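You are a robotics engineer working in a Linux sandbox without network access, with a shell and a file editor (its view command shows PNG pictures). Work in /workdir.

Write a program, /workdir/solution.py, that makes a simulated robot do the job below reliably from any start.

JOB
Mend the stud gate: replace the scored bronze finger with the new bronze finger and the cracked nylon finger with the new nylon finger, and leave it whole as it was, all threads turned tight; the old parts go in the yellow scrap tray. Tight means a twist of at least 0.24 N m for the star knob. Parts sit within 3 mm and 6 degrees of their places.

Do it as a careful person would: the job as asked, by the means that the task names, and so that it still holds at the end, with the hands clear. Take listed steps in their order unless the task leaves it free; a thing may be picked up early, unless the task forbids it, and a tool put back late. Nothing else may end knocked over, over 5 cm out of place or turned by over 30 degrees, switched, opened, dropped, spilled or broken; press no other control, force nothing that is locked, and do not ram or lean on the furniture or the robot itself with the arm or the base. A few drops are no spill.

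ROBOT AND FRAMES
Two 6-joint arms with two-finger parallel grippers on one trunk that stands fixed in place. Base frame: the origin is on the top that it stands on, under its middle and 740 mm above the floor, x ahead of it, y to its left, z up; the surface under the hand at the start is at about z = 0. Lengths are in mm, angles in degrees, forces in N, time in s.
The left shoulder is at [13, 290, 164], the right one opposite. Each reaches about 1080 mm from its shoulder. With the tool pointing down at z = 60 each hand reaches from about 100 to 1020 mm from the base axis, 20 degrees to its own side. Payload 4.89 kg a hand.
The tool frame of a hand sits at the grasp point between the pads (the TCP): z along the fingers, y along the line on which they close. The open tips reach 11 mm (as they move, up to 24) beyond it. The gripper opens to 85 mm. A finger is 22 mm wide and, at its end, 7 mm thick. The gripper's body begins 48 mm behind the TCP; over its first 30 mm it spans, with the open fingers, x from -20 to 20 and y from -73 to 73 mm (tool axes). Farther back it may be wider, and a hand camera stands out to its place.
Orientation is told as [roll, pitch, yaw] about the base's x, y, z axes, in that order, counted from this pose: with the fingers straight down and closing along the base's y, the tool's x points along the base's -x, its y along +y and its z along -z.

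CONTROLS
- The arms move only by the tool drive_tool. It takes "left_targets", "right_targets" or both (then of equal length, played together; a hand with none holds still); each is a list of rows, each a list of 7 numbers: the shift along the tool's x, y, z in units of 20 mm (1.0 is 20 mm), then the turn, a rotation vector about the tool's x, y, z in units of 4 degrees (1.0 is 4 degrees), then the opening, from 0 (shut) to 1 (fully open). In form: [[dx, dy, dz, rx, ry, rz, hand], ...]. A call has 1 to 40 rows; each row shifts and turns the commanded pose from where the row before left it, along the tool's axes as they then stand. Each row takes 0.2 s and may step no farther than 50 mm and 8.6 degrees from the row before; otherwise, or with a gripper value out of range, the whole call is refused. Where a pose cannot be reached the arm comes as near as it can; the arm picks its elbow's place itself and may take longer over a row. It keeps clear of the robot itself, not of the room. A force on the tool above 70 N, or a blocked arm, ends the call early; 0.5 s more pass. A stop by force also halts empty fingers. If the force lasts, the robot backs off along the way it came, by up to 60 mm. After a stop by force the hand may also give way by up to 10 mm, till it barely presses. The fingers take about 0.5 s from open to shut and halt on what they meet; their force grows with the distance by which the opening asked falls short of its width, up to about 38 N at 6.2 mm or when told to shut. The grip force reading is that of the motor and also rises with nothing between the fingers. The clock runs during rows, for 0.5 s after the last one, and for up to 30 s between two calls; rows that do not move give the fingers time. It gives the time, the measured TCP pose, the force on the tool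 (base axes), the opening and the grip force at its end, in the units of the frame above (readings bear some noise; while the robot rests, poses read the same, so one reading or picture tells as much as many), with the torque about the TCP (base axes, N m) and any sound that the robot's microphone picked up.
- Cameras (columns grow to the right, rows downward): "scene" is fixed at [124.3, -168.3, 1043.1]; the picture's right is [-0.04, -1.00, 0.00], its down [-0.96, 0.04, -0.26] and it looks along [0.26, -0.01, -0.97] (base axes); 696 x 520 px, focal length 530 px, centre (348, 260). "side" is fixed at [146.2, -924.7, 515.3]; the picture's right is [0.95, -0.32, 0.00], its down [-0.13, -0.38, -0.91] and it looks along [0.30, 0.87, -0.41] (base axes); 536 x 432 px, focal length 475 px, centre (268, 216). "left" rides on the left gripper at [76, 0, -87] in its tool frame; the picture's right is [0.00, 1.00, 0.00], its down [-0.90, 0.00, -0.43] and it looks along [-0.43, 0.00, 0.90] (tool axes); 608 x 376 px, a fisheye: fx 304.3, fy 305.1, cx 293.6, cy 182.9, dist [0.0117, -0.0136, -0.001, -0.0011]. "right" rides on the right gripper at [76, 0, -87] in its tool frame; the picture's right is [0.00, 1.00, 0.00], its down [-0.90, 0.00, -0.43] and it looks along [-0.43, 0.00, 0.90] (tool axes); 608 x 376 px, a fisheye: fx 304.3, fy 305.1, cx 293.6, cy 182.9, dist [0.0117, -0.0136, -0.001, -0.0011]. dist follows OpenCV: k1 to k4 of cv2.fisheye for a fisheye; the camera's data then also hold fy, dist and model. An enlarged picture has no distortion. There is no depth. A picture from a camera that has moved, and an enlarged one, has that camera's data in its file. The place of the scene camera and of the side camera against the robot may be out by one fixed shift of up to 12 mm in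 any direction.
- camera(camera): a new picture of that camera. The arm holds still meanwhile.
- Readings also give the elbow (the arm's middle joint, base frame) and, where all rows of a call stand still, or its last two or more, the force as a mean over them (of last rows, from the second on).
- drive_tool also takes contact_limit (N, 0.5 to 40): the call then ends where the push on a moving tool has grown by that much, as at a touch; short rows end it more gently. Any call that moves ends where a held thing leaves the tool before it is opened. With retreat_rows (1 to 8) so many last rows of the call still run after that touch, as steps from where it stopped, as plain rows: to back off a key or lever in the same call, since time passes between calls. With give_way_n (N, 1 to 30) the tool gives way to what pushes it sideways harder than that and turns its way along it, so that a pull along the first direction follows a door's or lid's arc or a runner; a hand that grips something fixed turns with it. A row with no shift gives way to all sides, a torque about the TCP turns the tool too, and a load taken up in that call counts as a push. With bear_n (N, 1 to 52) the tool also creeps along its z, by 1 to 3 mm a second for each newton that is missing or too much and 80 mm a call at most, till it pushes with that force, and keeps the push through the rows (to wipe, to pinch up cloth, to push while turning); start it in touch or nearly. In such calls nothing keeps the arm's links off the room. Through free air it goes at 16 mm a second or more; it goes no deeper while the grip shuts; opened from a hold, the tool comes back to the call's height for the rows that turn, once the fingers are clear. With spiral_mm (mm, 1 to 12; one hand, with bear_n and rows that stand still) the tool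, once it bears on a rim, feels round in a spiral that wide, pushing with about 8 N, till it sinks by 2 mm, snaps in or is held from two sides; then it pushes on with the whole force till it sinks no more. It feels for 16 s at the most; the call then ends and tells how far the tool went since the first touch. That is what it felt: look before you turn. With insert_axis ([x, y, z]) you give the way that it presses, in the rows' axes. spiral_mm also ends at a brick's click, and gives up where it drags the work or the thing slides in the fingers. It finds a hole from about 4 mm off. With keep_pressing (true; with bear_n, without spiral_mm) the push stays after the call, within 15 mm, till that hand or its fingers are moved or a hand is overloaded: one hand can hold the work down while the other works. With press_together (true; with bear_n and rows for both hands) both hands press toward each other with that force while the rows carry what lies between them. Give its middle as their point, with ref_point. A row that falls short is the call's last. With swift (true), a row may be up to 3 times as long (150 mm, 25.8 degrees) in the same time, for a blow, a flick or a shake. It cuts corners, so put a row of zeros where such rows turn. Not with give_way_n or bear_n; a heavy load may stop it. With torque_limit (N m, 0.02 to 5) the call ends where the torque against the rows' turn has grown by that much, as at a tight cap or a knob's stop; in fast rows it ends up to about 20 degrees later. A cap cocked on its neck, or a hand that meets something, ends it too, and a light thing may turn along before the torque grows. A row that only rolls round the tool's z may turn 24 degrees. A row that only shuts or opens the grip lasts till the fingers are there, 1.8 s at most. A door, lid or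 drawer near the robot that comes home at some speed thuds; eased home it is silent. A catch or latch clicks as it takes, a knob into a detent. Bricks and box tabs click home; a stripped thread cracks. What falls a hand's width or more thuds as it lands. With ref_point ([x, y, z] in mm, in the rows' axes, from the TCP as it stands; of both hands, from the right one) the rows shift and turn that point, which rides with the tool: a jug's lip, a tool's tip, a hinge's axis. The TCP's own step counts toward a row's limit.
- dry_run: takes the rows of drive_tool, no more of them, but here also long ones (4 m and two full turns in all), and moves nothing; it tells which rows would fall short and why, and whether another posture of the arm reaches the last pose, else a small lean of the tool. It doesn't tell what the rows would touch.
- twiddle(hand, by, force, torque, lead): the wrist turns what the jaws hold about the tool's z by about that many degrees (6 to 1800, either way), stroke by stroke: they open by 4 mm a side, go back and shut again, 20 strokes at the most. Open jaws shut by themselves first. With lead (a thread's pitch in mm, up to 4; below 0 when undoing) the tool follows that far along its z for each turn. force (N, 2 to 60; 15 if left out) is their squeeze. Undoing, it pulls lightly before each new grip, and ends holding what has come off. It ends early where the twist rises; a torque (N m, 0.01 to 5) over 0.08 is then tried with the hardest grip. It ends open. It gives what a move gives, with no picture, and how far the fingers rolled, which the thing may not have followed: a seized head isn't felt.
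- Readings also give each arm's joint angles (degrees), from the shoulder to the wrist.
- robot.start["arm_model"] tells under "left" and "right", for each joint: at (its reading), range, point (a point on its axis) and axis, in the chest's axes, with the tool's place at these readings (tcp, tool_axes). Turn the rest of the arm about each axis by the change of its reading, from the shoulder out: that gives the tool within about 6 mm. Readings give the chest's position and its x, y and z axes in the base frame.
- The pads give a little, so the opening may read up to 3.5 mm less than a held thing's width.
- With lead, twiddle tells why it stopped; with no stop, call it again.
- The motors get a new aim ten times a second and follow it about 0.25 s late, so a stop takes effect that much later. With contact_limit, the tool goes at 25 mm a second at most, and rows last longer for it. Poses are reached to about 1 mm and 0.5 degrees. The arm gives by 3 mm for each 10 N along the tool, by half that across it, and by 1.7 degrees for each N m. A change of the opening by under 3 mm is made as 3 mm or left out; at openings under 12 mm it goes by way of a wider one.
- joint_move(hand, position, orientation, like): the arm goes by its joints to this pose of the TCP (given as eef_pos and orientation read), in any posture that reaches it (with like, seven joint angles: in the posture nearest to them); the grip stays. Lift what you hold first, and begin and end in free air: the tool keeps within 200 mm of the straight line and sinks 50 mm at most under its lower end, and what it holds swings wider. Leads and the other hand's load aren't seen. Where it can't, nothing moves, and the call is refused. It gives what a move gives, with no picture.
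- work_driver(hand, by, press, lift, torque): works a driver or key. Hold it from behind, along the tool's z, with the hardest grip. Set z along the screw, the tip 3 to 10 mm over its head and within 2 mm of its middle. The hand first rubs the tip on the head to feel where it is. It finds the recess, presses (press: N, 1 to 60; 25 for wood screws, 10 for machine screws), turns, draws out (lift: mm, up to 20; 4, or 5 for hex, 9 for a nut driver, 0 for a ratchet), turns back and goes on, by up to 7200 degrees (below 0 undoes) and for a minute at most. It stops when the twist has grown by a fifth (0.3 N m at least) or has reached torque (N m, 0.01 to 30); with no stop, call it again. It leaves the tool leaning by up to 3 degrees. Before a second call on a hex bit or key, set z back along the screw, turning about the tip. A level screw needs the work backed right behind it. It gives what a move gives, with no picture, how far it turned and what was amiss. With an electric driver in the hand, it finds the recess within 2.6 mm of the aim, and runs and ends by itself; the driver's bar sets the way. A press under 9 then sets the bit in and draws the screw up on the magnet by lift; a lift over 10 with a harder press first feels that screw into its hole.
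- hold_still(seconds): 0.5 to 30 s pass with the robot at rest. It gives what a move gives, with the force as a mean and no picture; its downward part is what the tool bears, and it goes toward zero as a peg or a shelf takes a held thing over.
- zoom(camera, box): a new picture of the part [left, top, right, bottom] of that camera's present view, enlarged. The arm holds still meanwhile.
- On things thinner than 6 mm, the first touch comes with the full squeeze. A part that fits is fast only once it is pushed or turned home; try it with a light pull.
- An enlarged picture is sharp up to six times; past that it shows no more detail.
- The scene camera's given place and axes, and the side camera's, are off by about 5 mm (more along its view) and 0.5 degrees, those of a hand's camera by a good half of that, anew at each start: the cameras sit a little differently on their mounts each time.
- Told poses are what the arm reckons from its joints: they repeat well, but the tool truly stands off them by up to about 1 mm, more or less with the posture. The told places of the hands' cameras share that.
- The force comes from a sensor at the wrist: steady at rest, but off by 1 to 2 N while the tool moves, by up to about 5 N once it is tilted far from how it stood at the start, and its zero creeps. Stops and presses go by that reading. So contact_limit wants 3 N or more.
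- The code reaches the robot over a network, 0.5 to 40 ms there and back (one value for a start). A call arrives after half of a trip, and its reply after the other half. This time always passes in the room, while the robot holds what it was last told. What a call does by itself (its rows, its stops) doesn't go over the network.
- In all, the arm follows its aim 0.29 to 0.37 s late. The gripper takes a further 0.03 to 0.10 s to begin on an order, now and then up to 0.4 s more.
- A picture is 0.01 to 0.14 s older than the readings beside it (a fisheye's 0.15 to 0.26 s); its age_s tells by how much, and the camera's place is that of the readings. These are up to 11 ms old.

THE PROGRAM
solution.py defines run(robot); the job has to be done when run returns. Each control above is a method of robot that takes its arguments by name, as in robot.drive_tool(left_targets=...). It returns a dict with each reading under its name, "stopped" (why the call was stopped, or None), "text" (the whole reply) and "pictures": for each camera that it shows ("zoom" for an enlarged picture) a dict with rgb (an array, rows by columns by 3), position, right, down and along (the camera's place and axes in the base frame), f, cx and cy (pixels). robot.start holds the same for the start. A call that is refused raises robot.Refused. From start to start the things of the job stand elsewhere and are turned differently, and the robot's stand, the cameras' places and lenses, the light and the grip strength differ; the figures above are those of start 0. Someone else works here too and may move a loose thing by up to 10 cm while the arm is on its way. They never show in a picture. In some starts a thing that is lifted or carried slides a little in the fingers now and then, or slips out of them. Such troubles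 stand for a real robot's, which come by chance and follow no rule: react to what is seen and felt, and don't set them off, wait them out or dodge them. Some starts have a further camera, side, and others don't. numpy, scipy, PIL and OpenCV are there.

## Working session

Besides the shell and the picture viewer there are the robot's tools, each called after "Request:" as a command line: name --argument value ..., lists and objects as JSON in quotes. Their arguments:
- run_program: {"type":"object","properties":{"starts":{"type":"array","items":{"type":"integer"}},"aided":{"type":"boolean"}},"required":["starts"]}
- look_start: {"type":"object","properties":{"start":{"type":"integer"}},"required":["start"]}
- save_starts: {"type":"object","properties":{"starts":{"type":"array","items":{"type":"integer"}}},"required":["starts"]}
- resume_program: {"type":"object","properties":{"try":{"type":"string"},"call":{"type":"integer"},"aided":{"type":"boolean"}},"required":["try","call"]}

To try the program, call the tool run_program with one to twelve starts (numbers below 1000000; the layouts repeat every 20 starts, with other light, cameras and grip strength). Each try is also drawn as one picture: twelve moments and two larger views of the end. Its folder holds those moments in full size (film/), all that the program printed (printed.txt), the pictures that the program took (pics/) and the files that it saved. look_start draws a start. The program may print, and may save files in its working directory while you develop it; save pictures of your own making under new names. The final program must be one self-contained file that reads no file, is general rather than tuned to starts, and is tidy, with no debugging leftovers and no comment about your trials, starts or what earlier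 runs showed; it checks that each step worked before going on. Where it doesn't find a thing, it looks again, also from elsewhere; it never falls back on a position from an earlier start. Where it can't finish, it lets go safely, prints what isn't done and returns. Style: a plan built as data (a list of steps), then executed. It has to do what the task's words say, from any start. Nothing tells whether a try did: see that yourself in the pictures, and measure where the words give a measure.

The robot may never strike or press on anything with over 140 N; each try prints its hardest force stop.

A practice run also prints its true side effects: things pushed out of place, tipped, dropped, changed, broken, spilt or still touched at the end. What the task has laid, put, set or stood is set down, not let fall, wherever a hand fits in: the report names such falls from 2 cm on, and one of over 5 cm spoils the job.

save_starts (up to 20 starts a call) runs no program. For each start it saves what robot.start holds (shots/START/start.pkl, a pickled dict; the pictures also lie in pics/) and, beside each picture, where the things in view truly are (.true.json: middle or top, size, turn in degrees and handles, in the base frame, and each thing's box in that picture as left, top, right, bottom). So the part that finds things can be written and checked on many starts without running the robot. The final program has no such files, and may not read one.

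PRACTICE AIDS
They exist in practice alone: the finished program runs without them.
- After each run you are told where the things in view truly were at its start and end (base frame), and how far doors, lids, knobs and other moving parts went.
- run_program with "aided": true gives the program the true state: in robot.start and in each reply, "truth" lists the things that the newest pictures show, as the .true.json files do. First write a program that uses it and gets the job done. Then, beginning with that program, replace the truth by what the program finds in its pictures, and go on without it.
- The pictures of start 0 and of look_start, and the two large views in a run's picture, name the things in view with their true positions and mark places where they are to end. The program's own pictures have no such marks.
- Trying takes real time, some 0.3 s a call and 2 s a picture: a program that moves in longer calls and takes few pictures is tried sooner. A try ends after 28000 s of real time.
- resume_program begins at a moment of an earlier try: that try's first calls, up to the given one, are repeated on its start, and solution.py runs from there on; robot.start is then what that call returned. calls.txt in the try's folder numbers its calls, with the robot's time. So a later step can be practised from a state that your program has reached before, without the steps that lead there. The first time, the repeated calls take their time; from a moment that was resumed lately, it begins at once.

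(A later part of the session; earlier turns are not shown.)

Request:
run_program --starts '[130,131,132,133,134,135,136,137,138,139]' --aided false

```text
start 130: the program ran to its end; ended at 766 s after 231 calls; force stops 0; side effects: none; picture: runs/047_start130/film.png
truly, at the start (base frame, mm): new bronze finger middle [229.0, 49.0, 10.0], turned 87.0 degrees; new nylon finger middle [290.0, 115.0, 10.0], turned -88.0 degrees; gate cover middle [330.0, -80.0, 48.0], turned -90.0 degrees; star knob middle [330.0, -80.0, 72.0], turned -90.0 degrees; scored bronze finger middle [320.0, -54.0, 40.0], turned -90.0 degrees; cracked nylon finger middle [320.0, -106.0, 40.0], turned -90.0 degrees; gate scrap top [345.0, -285.0, 4.0], turned -90.0 degrees; stud gate leaflet middle [612.0, -102.0, 133.0], turned -78.0 degrees; orange valve middle [385.0, -485.0, 24.0], turned -89.0 degrees; tape measure middle [470.0, 343.0, 33.0], turned -85.0 degrees; red valve middle [385.0, -543.0, 24.0], turned -87.0 degrees; yellow valve middle [385.0, -601.0, 24.0], turned -85.0 degrees; valve island leaflet middle [584.0, -830.0, 133.0], turned -90.0 degrees
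truly, at the end (base frame, mm): new bronze finger middle [321.0, -54.0, 40.0], turned -90.0 degrees; new nylon finger middle [320.0, -106.0, 40.0], turned -90.0 degrees; gate cover middle [330.0, -80.0, 48.0], turned -90.0 degrees; star knob middle [330.0, -80.0, 72.0], turned -105.0 degrees; scored bronze finger middle [345.0, -255.0, 14.0], turned -90.0 degrees; cracked nylon finger middle [345.0, -315.0, 14.0], turned -90.0 degrees; gate scrap top [345.0, -285.0, 4.0], turned -90.0 degrees; tape measure middle [470.0, 343.0, 33.0], turned -85.0 degrees
Done: find the gate, the tray and the new fingers
Done: unscrew the star knob and set it aside
Done: lift off the cover and set it aside
Done: put the scored bronze finger in the scrap tray
Done: fit the new bronze finger
Done: put the cracked nylon finger in the scrap tray
Done: fit the new nylon finger
Done: see that the new bronze finger is still in its slot
Done: put the cover back
The star knob holds a twist of 0.54 N m.
Done: screw the star knob on tight
Done: see that the tray is in its place
Done: see that the scored bronze finger is still in the tray
Done: see that the cracked nylon finger is still in the tray
Done: take the hand clear

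start 131: the program ran to its end; ended at 743 s after 231 calls; force stops 0; side effects: none; picture: runs/047_start131/film.png
truly, at the start (base frame, mm): new bronze finger middle [429.0, -14.0, 10.0], turned -146.0 degrees; new nylon finger middle [235.0, -11.0, 10.0], turned -69.0 degrees; gate cover middle [330.0, -130.0, 48.0], turned -90.0 degrees; star knob middle [330.0, -130.0, 72.0], turned -90.0 degrees; scored bronze finger middle [321.0, -104.0, 40.0], turned -90.0 degrees; cracked nylon finger middle [321.0, -156.0, 40.0], turned -90.0 degrees; gate scrap top [345.0, -335.0, 4.0], turned -90.0 degrees; stud gate leaflet middle [612.0, -19.0, 133.0], turned -97.0 degrees; orange valve middle [385.0, -535.0, 24.0], turned -89.0 degrees; red valve middle [385.0, -593.0, 24.0], turned -87.0 degrees; yellow valve middle [385.0, -651.0, 24.0], turned -85.0 degrees; yellow scrap tray middle [345.0, -335.0, 15.0], turned -90.0 degrees; tape measure middle [470.0, 293.0, 33.0], turned -85.0 degrees; white valve middle [263.0, -535.0, 24.0], turned -95.0 degrees; green valve middle [263.0, -593.0, 24.0], turned -93.0 degrees; blue valve middle [263.0, -651.0, 24.0], turned -91.0 degrees
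truly, at the end (base frame, mm): new bronze finger middle [321.0, -104.0, 40.0], turned -90.0 degrees; new nylon finger middle [321.0, -156.0, 40.0], turned -90.0 degrees; gate cover middle [330.0, -130.0, 48.0], turned -90.0 degrees; star knob middle [330.0, -130.0, 72.0], turned -106.0 degrees; scored bronze finger middle [345.0, -304.0, 14.0], turned -90.0 degrees; cracked nylon finger middle [345.0, -364.0, 14.0], turned -90.0 degrees; gate scrap top [345.0, -335.0, 4.0], turned -90.0 degrees; tape measure middle [470.0, 293.0, 33.0], turned -85.0 degrees
Done: find the gate, the tray and the new fingers
Done: unscrew the star knob and set it aside
Done: lift off the cover and set it aside
Done: put the scored bronze finger in the scrap tray
Done: fit the new bronze finger
Done: put the cracked nylon finger in the scrap tray
Done: fit the new nylon finger
Done: see that the new bronze finger is still in its slot
Done: put the cover back
The star knob holds a twist of 0.56 N m.
Done: screw the star knob on tight
Done: see that the tray is in its place
Done: see that the scored bronze finger is still in the tray
Done: see that the cracked nylon finger is still in the tray
Done: take the hand clear

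start 132: the program ran to its end; ended at 741 s after 231 calls; force stops 0; side effects: none; picture: runs/047_start132/film.png
truly, at the start (base frame, mm): new bronze finger middle [362.0, 2.0, 10.0], turned -161.0 degrees; new nylon finger middle [154.0, -111.0, 10.0], turned -24.0 degrees; gate cover middle [280.0, -130.0, 48.0], turned -90.0 degrees; star knob middle [280.0, -130.0, 72.0], turned -90.0 degrees; scored bronze finger middle [271.0, -104.0, 40.0], turned -90.0 degrees; cracked nylon finger middle [271.0, -156.0, 40.0], turned -90.0 degrees; gate scrap top [295.0, -335.0, 4.0], turned -90.0 degrees; stud gate leaflet middle [546.0, -201.0, 133.0], turned -87.0 degrees; orange valve middle [335.0, -535.0, 24.0], turned -89.0 degrees; red valve middle [335.0, -593.0, 24.0], turned -87.0 degrees; yellow scrap tray middle [295.0, -335.0, 15.0], turned -90.0 degrees; white valve middle [213.0, -535.0, 24.0], turned -95.0 degrees; yellow valve middle [335.0, -651.0, 24.0], turned -85.0 degrees; green valve middle [213.0, -593.0, 24.0], turned -93.0 degrees; tape measure middle [420.0, 293.0, 33.0], turned -85.0 degrees; blue valve middle [213.0, -651.0, 24.0], turned -91.0 degrees
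truly, at the end (base frame, mm): new bronze finger middle [270.0, -104.0, 40.0], turned -90.0 degrees; new nylon finger middle [270.0, -156.0, 40.0], turned -90.0 degrees; gate cover middle [280.0, -130.0, 48.0], turned -90.0 degrees; star knob middle [280.0, -130.0, 72.0], turned -110.0 degrees; scored bronze finger middle [295.0, -305.0, 14.0], turned -90.0 degrees; cracked nylon finger middle [296.0, -365.0, 14.0], turned -90.0 degrees; gate scrap top [295.0, -335.0, 4.0], turned -90.0 degrees; tape measure middle [420.0, 293.0, 33.0], turned -85.0 degrees
Done: find the gate, the tray and the new fingers
Done: unscrew the star knob and set it aside
Done: lift off the cover and set it aside
Done: put the scored bronze finger in the scrap tray
Done: fit the new bronze finger
Done: put the cracked nylon finger in the scrap tray
Done: fit the new nylon finger
Done: see that the new bronze finger is still in its slot
Done: put the cover back
The star knob holds a twist of 0.65 N m.
Done: screw the star knob on tight
Done: see that the tray is in its place
Done: see that the scored bronze finger is still in the tray
Done: see that the cracked nylon finger is still in the tray
Done: take the hand clear

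start 133: the program ran to its end; ended at 836 s after 270 calls; force stops 0; side effects: none; picture: runs/047_start133/film.png
truly, at the start (base frame, mm): new bronze finger middle [367.0, 256.0, 10.0], turned -140.0 degrees; new nylon finger middle [176.0, 14.0, 10.0], turned -113.0 degrees; gate cover middle [330.0, -80.0, 48.0], turned -90.0 degrees; star knob middle [330.0, -80.0, 72.0], turned -90.0 degrees; scored bronze finger middle [321.0, -54.0, 40.0], turned -90.0 degrees; cracked nylon finger middle [321.0, -106.0, 40.0], turned -90.0 degrees; gate scrap top [345.0, -285.0, 4.0], turned -90.0 degrees; stud gate leaflet middle [612.0, 58.0, 133.0], turned -109.0 degrees; yellow scrap tray middle [345.0, -285.0, 15.0], turned -90.0 degrees; tape measure middle [469.0, 343.0, 33.0], turned -85.0 degrees; orange valve middle [385.0, -485.0, 24.0], turned -89.0 degrees; red valve middle [385.0, -543.0, 24.0], turned -87.0 degrees; white valve middle [263.0, -485.0, 24.0], turned -95.0 degrees; yellow valve middle [385.0, -601.0, 24.0], turned -85.0 degrees; green valve middle [263.0, -543.0, 24.0], turned -93.0 degrees
truly, at the end (base frame, mm): new bronze finger middle [320.0, -54.0, 40.0], turned -90.0 degrees; new nylon finger middle [321.0, -106.0, 40.0], turned -90.0 degrees; gate cover middle [330.0, -80.0, 48.0], turned -90.0 degrees; star knob middle [330.0, -80.0, 72.0], turned -105.0 degrees; scored bronze finger middle [345.0, -255.0, 14.0], turned -90.0 degrees; cracked nylon finger middle [346.0, -316.0, 12.0], turned -90.0 degrees; gate scrap top [345.0, -286.0, 4.0], turned -90.0 degrees; tape measure middle [469.0, 343.0, 33.0], turned -85.0 degrees; stud gate leaflet middle [612.0, 58.0, 133.0], turned -109.0 degrees
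Done: find the gate, the tray and the new fingers
Done: unscrew the star knob and set it aside
Done: lift off the cover and set it aside
Done: put the scored bronze finger in the scrap tray
Done: fit the new bronze finger
Trying again: the cracked nylon finger slipped out of the hand.
Done: put the cracked nylon finger in the scrap tray
Trying again: the new nylon finger slipped out of the hand.
Done: fit the new nylon finger
Done: see that the new bronze finger is still in its slot
Done: put the cover back
The star knob holds a twist of 0.57 N m.
Done: screw the star knob on tight
Done: see that the tray is in its place
Done: see that the scored bronze finger is still in the tray
Done: see that the cracked nylon finger is still in the tray
Done: take the hand clear

start 134: the program ran to its end; ended at 758 s after 233 calls; force stops 0; side effects: none; picture: runs/047_start134/film.png
truly, at the start (base frame, mm): new bronze finger middle [317.0, 136.0, 10.0], turned 40.0 degrees; new nylon finger middle [368.0, 51.0, 10.0], turned -84.0 degrees; gate cover middle [330.0, -80.0, 48.0], turned -90.0 degrees; star knob middle [330.0, -80.0, 72.0], turned -90.0 degrees; scored bronze finger middle [320.0, -54.0, 40.0], turned -90.0 degrees; cracked nylon finger middle [320.0, -106.0, 40.0], turned -90.0 degrees; gate scrap top [345.0, -285.0, 4.0], turned -90.0 degrees; stud gate leaflet middle [631.0, -150.0, 133.0], turned -100.0 degrees; orange valve middle [385.0, -485.0, 24.0], turned -89.0 degrees; red valve middle [385.0, -543.0, 24.0], turned -87.0 degrees; yellow valve middle [385.0, -601.0, 24.0], turned -85.0 degrees; yellow scrap tray middle [345.0, -285.0, 15.0], turned -90.0 degrees; tape measure middle [470.0, 343.0, 33.0], turned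 -85.0 degrees; white valve middle [263.0, -485.0, 24.0], turned -95.0 degrees
truly, at the end (base frame, mm): new bronze finger middle [321.0, -54.0, 40.0], turned -90.0 degrees; new nylon finger middle [320.0, -106.0, 40.0], turned -90.0 degrees; gate cover middle [330.0, -80.0, 48.0], turned -90.0 degrees; star knob middle [330.0, -80.0, 72.0], turned -107.0 degrees; scored bronze finger middle [345.0, -256.0, 14.0], turned -90.0 degrees; cracked nylon finger middle [345.0, -315.0, 14.0], turned -90.0 degrees; gate scrap top [345.0, -285.0, 4.0], turned -90.0 degrees; tape measure middle [470.0, 343.0, 33.0], turned -85.0 degrees
Done: find the gate, the tray and the new fingers
Done: unscrew the star knob and set it aside
Done: lift off the cover and set it aside
Done: put the scored bronze finger in the scrap tray
Done: fit the new bronze finger
Done: put the cracked nylon finger in the scrap tray
Done: fit the new nylon finger
Done: see that the new bronze finger is still in its slot
Done: put the cover back
The star knob holds a twist of 0.58 N m.
Done: screw the star knob on tight
Done: see that the tray is in its place
Done: see that the scored bronze finger is still in the tray
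Done: see that the cracked nylon finger is still in the tray
Done: take the hand clear

start 135: the program ran to its end; ended at 816 s after 271 calls; force stops 0; side effects: none; picture: runs/047_start135/film.png
truly, at the start (base frame, mm): new bronze finger middle [472.0, 11.0, 10.0], turned -24.0 degrees; new nylon finger middle [370.0, 239.0, 10.0], turned -106.0 degrees; gate cover middle [330.0, -80.0, 48.0], turned -90.0 degrees; star knob middle [330.0, -80.0, 72.0], turned -90.0 degrees; scored bronze finger middle [321.0, -54.0, 40.0], turned -90.0 degrees; cracked nylon finger middle [321.0, -106.0, 40.0], turned -90.0 degrees; gate scrap top [345.0, -285.0, 4.0], turned -90.0 degrees; stud gate leaflet middle [639.0, -110.0, 133.0], turned -94.0 degrees; tape measure middle [469.0, 343.0, 33.0], turned -85.0 degrees; orange valve middle [385.0, -485.0, 24.0], turned -89.0 degrees; red valve middle [385.0, -543.0, 24.0], turned -87.0 degrees; yellow scrap tray middle [345.0, -285.0, 15.0], turned -90.0 degrees; yellow valve middle [385.0, -601.0, 24.0], turned -85.0 degrees; white valve middle [263.0, -485.0, 24.0], turned -95.0 degrees
truly, at the end (base frame, mm): new bronze finger middle [321.0, -54.0, 40.0], turned -90.0 degrees; new nylon finger middle [320.0, -106.0, 40.0], turned -90.0 degrees; gate cover middle [330.0, -80.0, 48.0], turned -90.0 degrees; star knob middle [330.0, -80.0, 72.0], turned -107.0 degrees; scored bronze finger middle [345.0, -254.0, 14.0], turned 90.0 degrees; cracked nylon finger middle [346.0, -314.0, 14.0], turned -90.0 degrees; gate scrap top [345.0, -284.0, 4.0], turned -90.0 degrees; tape measure middle [469.0, 343.0, 33.0], turned -85.0 degrees
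Done: find the gate, the tray and the new fingers
Done: unscrew the star knob and set it aside
Done: lift off the cover and set it aside
Trying again: the scored bronze finger slipped out of the hand.
Done: put the scored bronze finger in the scrap tray
Done: fit the new bronze finger
Done: put the cracked nylon finger in the scrap tray
Done: fit the new nylon finger
Done: see that the new bronze finger is still in its slot
Done: put the cover back
The star knob holds a twist of 0.53 N m.
Done: screw the star knob on tight
Done: see that the tray is in its place
Done: see that the scored bronze finger is still in the tray
Done: see that the cracked nylon finger is still in the tray
Done: take the hand clear

start 136: the program ran to its end; ended at 747 s after 231 calls; force stops 0; side effects: none; picture: runs/047_start136/film.png
truly, at the start (base frame, mm): new bronze finger middle [425.0, 131.0, 10.0], turned -13.0 degrees; new nylon finger middle [322.0, 218.0, 10.0], turned 73.0 degrees; gate cover middle [330.0, -80.0, 48.0], turned -90.0 degrees; star knob middle [330.0, -80.0, 72.0], turned -90.0 degrees; scored bronze finger middle [320.0, -54.0, 40.0], turned -90.0 degrees; cracked nylon finger middle [320.0, -106.0, 40.0], turned -90.0 degrees; gate scrap top [345.0, -285.0, 4.0], turned -90.0 degrees; stud gate leaflet middle [593.0, -86.0, 133.0], turned -82.0 degrees; tape measure middle [470.0, 343.0, 33.0], turned -85.0 degrees; yellow scrap tray middle [345.0, -285.0, 15.0], turned -90.0 degrees; orange valve middle [385.0, -485.0, 24.0], turned -89.0 degrees; red valve middle [385.0, -543.0, 24.0], turned -87.0 degrees
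truly, at the end (base frame, mm): new bronze finger middle [320.0, -54.0, 40.0], turned -90.0 degrees; new nylon finger middle [321.0, -106.0, 40.0], turned -90.0 degrees; gate cover middle [330.0, -80.0, 48.0], turned -90.0 degrees; star knob middle [330.0, -80.0, 72.0], turned -107.0 degrees; scored bronze finger middle [344.0, -255.0, 14.0], turned -90.0 degrees; cracked nylon finger middle [345.0, -315.0, 14.0], turned -90.0 degrees; gate scrap top [345.0, -285.0, 4.0], turned -90.0 degrees; tape measure middle [470.0, 343.0, 33.0], turned -85.0 degrees
Done: find the gate, the tray and the new fingers
Done: unscrew the star knob and set it aside
Done: lift off the cover and set it aside
Done: put the scored bronze finger in the scrap tray
Done: fit the new bronze finger
Done: put the cracked nylon finger in the scrap tray
Done: fit the new nylon finger
Done: see that the new bronze finger is still in its slot
Done: put the cover back
The star knob holds a twist of 0.63 N m.
Done: screw the star knob on tight
Done: see that the tray is in its place
Done: see that the scored bronze finger is still in the tray
Done: see that the cracked nylon finger is still in the tray
Done: take the hand clear

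start 137: the program ran to its end; ended at 767 s after 234 calls; force stops 0; side effects: none; picture: runs/047_start137/film.png
truly, at the start (base frame, mm): new bronze finger middle [392.0, -86.0, 10.0], turned 88.0 degrees; new nylon finger middle [279.0, -47.0, 10.0], turned -85.0 degrees; gate cover middle [330.0, -180.0, 48.0], turned -90.0 degrees; star knob middle [330.0, -180.0, 72.0], turned -90.0 degrees; scored bronze finger middle [321.0, -154.0, 40.0], turned -90.0 degrees; cracked nylon finger middle [321.0, -206.0, 40.0], turned -90.0 degrees; gate scrap top [345.0, -385.0, 4.0], turned -90.0 degrees; stud gate leaflet middle [614.0, -72.0, 133.0], turned -106.0 degrees; orange valve middle [385.0, -585.0, 24.0], turned -89.0 degrees; red valve middle [385.0, -643.0, 24.0], turned -87.0 degrees; yellow valve middle [385.0, -701.0, 24.0], turned -85.0 degrees; white valve middle [263.0, -585.0, 24.0], turned -95.0 degrees; yellow scrap tray middle [345.0, -385.0, 15.0], turned -90.0 degrees; green valve middle [263.0, -643.0, 24.0], turned -93.0 degrees; torch middle [130.0, 83.0, 22.0], turned -100.0 degrees; blue valve middle [263.0, -701.0, 24.0], turned -91.0 degrees
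truly, at the end (base frame, mm): new bronze finger middle [321.0, -154.0, 40.0], turned -90.0 degrees; new nylon finger middle [320.0, -206.0, 40.0], turned -90.0 degrees; gate cover middle [330.0, -180.0, 48.0], turned -90.0 degrees; star knob middle [330.0, -180.0, 72.0], turned -108.0 degrees; scored bronze finger middle [344.0, -355.0, 14.0], turned -90.0 degrees; cracked nylon finger middle [345.0, -415.0, 14.0], turned -90.0 degrees; gate scrap top [345.0, -385.0, 4.0], turned -90.0 degrees; tape measure middle [470.0, 243.0, 33.0], turned -85.0 degrees
Done: find the gate, the tray and the new fingers
Done: unscrew the star knob and set it aside
Done: lift off the cover and set it aside
Done: put the scored bronze finger in the scrap tray
Done: fit the new bronze finger
Done: put the cracked nylon finger in the scrap tray
Done: fit the new nylon finger
Done: see that the new bronze finger is still in its slot
Done: put the cover back
The star knob holds a twist of 0.61 N m.
Done: screw the star knob on tight
Done: see that the tray is in its place
Done: see that the scored bronze finger is still in the tray
Done: see that the cracked nylon finger is still in the tray
Done: take the hand clear

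start 138: the program ran to its end; ended at 778 s after 245 calls; force stops 0; side effects: none; picture: runs/047_start138/film.png
truly, at the start (base frame, mm): new bronze finger middle [344.0, 113.0, 10.0], turned -57.0 degrees; new nylon finger middle [177.0, -4.0, 10.0], turned 22.0 degrees; gate cover middle [330.0, -80.0, 48.0], turned -90.0 degrees; star knob middle [330.0, -80.0, 72.0], turned -90.0 degrees; scored bronze finger middle [321.0, -54.0, 40.0], turned -90.0 degrees; cracked nylon finger middle [321.0, -106.0, 40.0], turned -90.0 degrees; gate scrap top [345.0, -285.0, 4.0], turned -90.0 degrees; stud gate leaflet middle [593.0, -125.0, 133.0], turned -104.0 degrees; tape measure middle [469.0, 343.0, 33.0], turned -85.0 degrees; orange valve middle [385.0, -485.0, 24.0], turned -89.0 degrees; yellow scrap tray middle [345.0, -285.0, 15.0], turned -90.0 degrees; red valve middle [385.0, -543.0, 24.0], turned -87.0 degrees
truly, at the end (base frame, mm): new bronze finger middle [321.0, -54.0, 40.0], turned -90.0 degrees; new nylon finger middle [321.0, -106.0, 40.0], turned -90.0 degrees; gate cover middle [330.0, -80.0, 48.0], turned -90.0 degrees; star knob middle [330.0, -80.0, 72.0], turned -108.0 degrees; scored bronze finger middle [345.0, -255.0, 14.0], turned -90.0 degrees; cracked nylon finger middle [345.0, -315.0, 14.0], turned -90.0 degrees; gate scrap top [345.0, -285.0, 4.0], turned -90.0 degrees; tape measure middle [469.0, 343.0, 33.0], turned -85.0 degrees
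Done: find the gate, the tray and the new fingers
Done: unscrew the star knob and set it aside
Done: lift off the cover and set it aside
Done: put the scored bronze finger in the scrap tray
Trying again: the new bronze finger is not where the hand went for it.
Done: fit the new bronze finger
Done: put the cracked nylon finger in the scrap tray
Done: fit the new nylon finger
Done: see that the new bronze finger is still in its slot
Done: put the cover back
The star knob holds a twist of 0.60 N m.
Done: screw the star knob on tight
Done: see that the tray is in its place
Done: see that the scored bronze finger is still in the tray
Done: see that the cracked nylon finger is still in the tray
Done: take the hand clear

start 139: the program ran to its end; ended at 764 s after 232 calls; force stops 0; side effects: none; picture: runs/047_start139/film.png
truly, at the start (base frame, mm): new bronze finger middle [295.0, 119.0, 10.0], turned -21.0 degrees; new nylon finger middle [415.0, 20.0, 10.0], turned 42.0 degrees; gate cover middle [330.0, -180.0, 48.0], turned -90.0 degrees; star knob middle [330.0, -180.0, 72.0], turned -90.0 degrees; scored bronze finger middle [321.0, -154.0, 40.0], turned -90.0 degrees; cracked nylon finger middle [321.0, -206.0, 40.0], turned -90.0 degrees; gate scrap top [345.0, -385.0, 4.0], turned -90.0 degrees; orange valve middle [385.0, -585.0, 24.0], turned -89.0 degrees; yellow scrap tray middle [345.0, -385.0, 15.0], turned -90.0 degrees; stud gate leaflet middle [587.0, -193.0, 133.0], turned -93.0 degrees; tape measure middle [470.0, 243.0, 33.0], turned -85.0 degrees; red valve middle [385.0, -643.0, 24.0], turned -87.0 degrees; white valve middle [263.0, -585.0, 24.0], turned -95.0 degrees; yellow valve middle [385.0, -701.0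, 24.0], turned -85.0 degrees; green valve middle [263.0, -643.0, 24.0], turned -93.0 degrees; blue valve middle [263.0, -701.0, 24.0], turned -91.0 degrees
truly, at the end (base frame, mm): new bronze finger middle [320.0, -154.0, 40.0], turned -90.0 degrees; new nylon finger middle [320.0, -206.0, 40.0], turned -90.0 degrees; gate cover middle [330.0, -180.0, 48.0], turned -90.0 degrees; star knob middle [330.0, -180.0, 72.0], turned -106.0 degrees; scored bronze finger middle [345.0, -355.0, 14.0], turned -90.0 degrees; cracked nylon finger middle [345.0, -415.0, 14.0], turned -90.0 degrees; gate scrap top [345.0, -385.0, 4.0], turned -90.0 degrees; tape measure middle [470.0, 243.0, 33.0], turned -85.0 degrees
Done: find the gate, the tray and the new fingers
Done: unscrew the star knob and set it aside
Done: lift off the cover and set it aside
Done: put the scored bronze finger in the scrap tray
Done: fit the new bronze finger
Done: put the cracked nylon finger in the scrap tray
Done: fit the new nylon finger
Done: see that the new bronze finger is still in its slot
Done: put the cover back
The star knob holds a twist of 0.53 N m.
Done: screw the star knob on tight
Done: see that the tray is in its place
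Done: see that the scored bronze finger is still in the tray
Done: see that the cracked nylon finger is still in the tray
Done: take the hand clear
```

View /workdir/runs/047_start133/film.png

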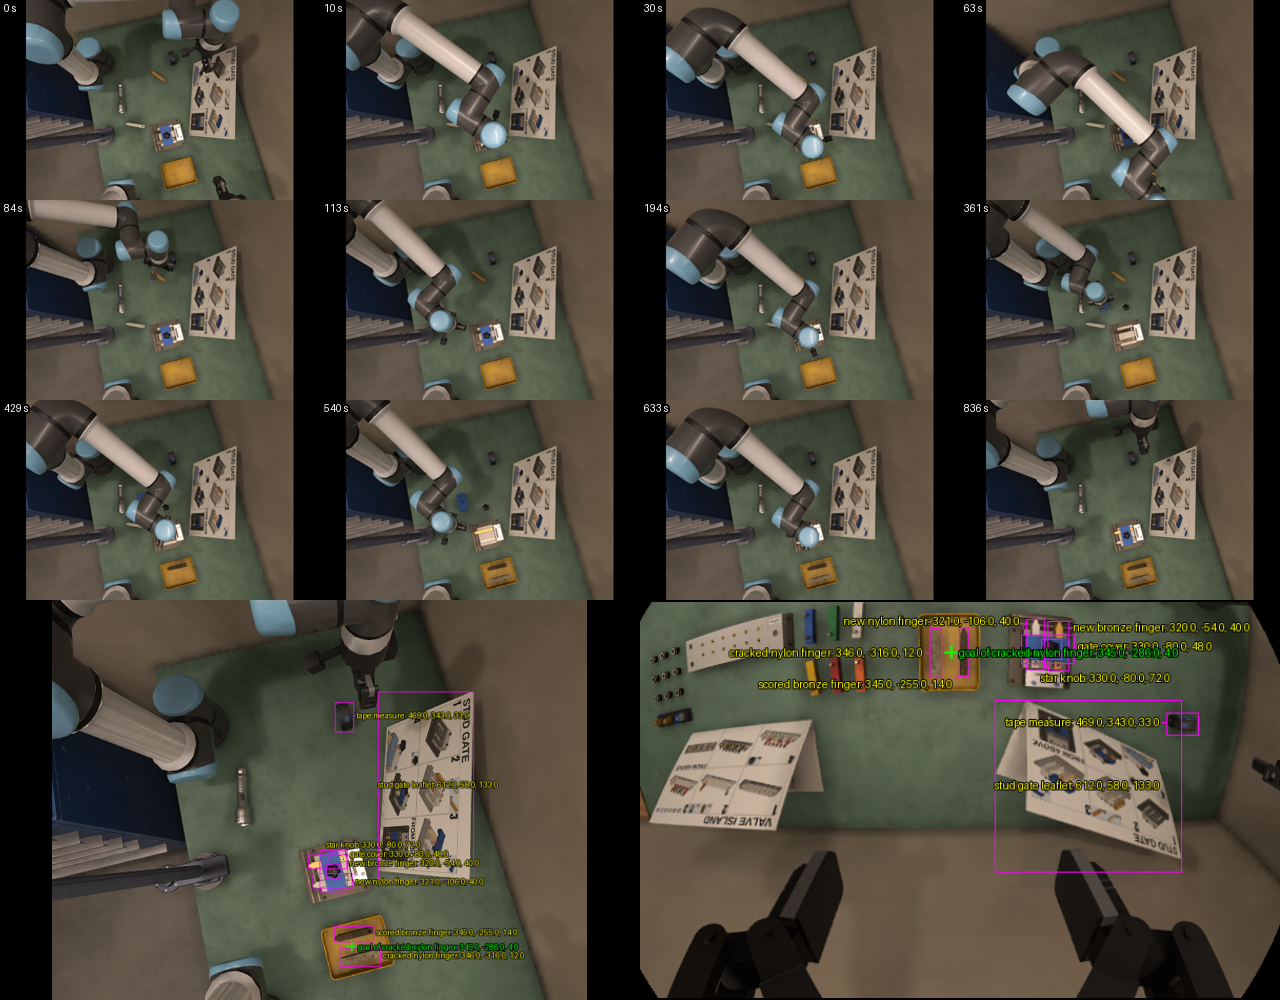

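```bash
cd /workdir && cmp solution.py runs/047_start139/solution.py && cmp solution.py runs/046_start120/solution.py && echo same; grep -c -i -E "truth|pickle|imwrite|open\(|debug|todo" solution.py; cat runs/04[67]_*/printed.txt | grep "Trying" | sed -E 's/the (new|scored|cracked|gate|star) (bronze finger|nylon finger|cover|knob)//' | sort | uniq -c; grep -h "twist of" runs/04[67]_*/printed.txt | awk '{print $8}' | sort | sed -n '1p;$p'
```

```text
same
0
      3 Trying again:  did not go into its place.
      3 Trying again:  is not where the hand went for it.
      5 Trying again:  slipped out of the hand.
0.50
0.65
```

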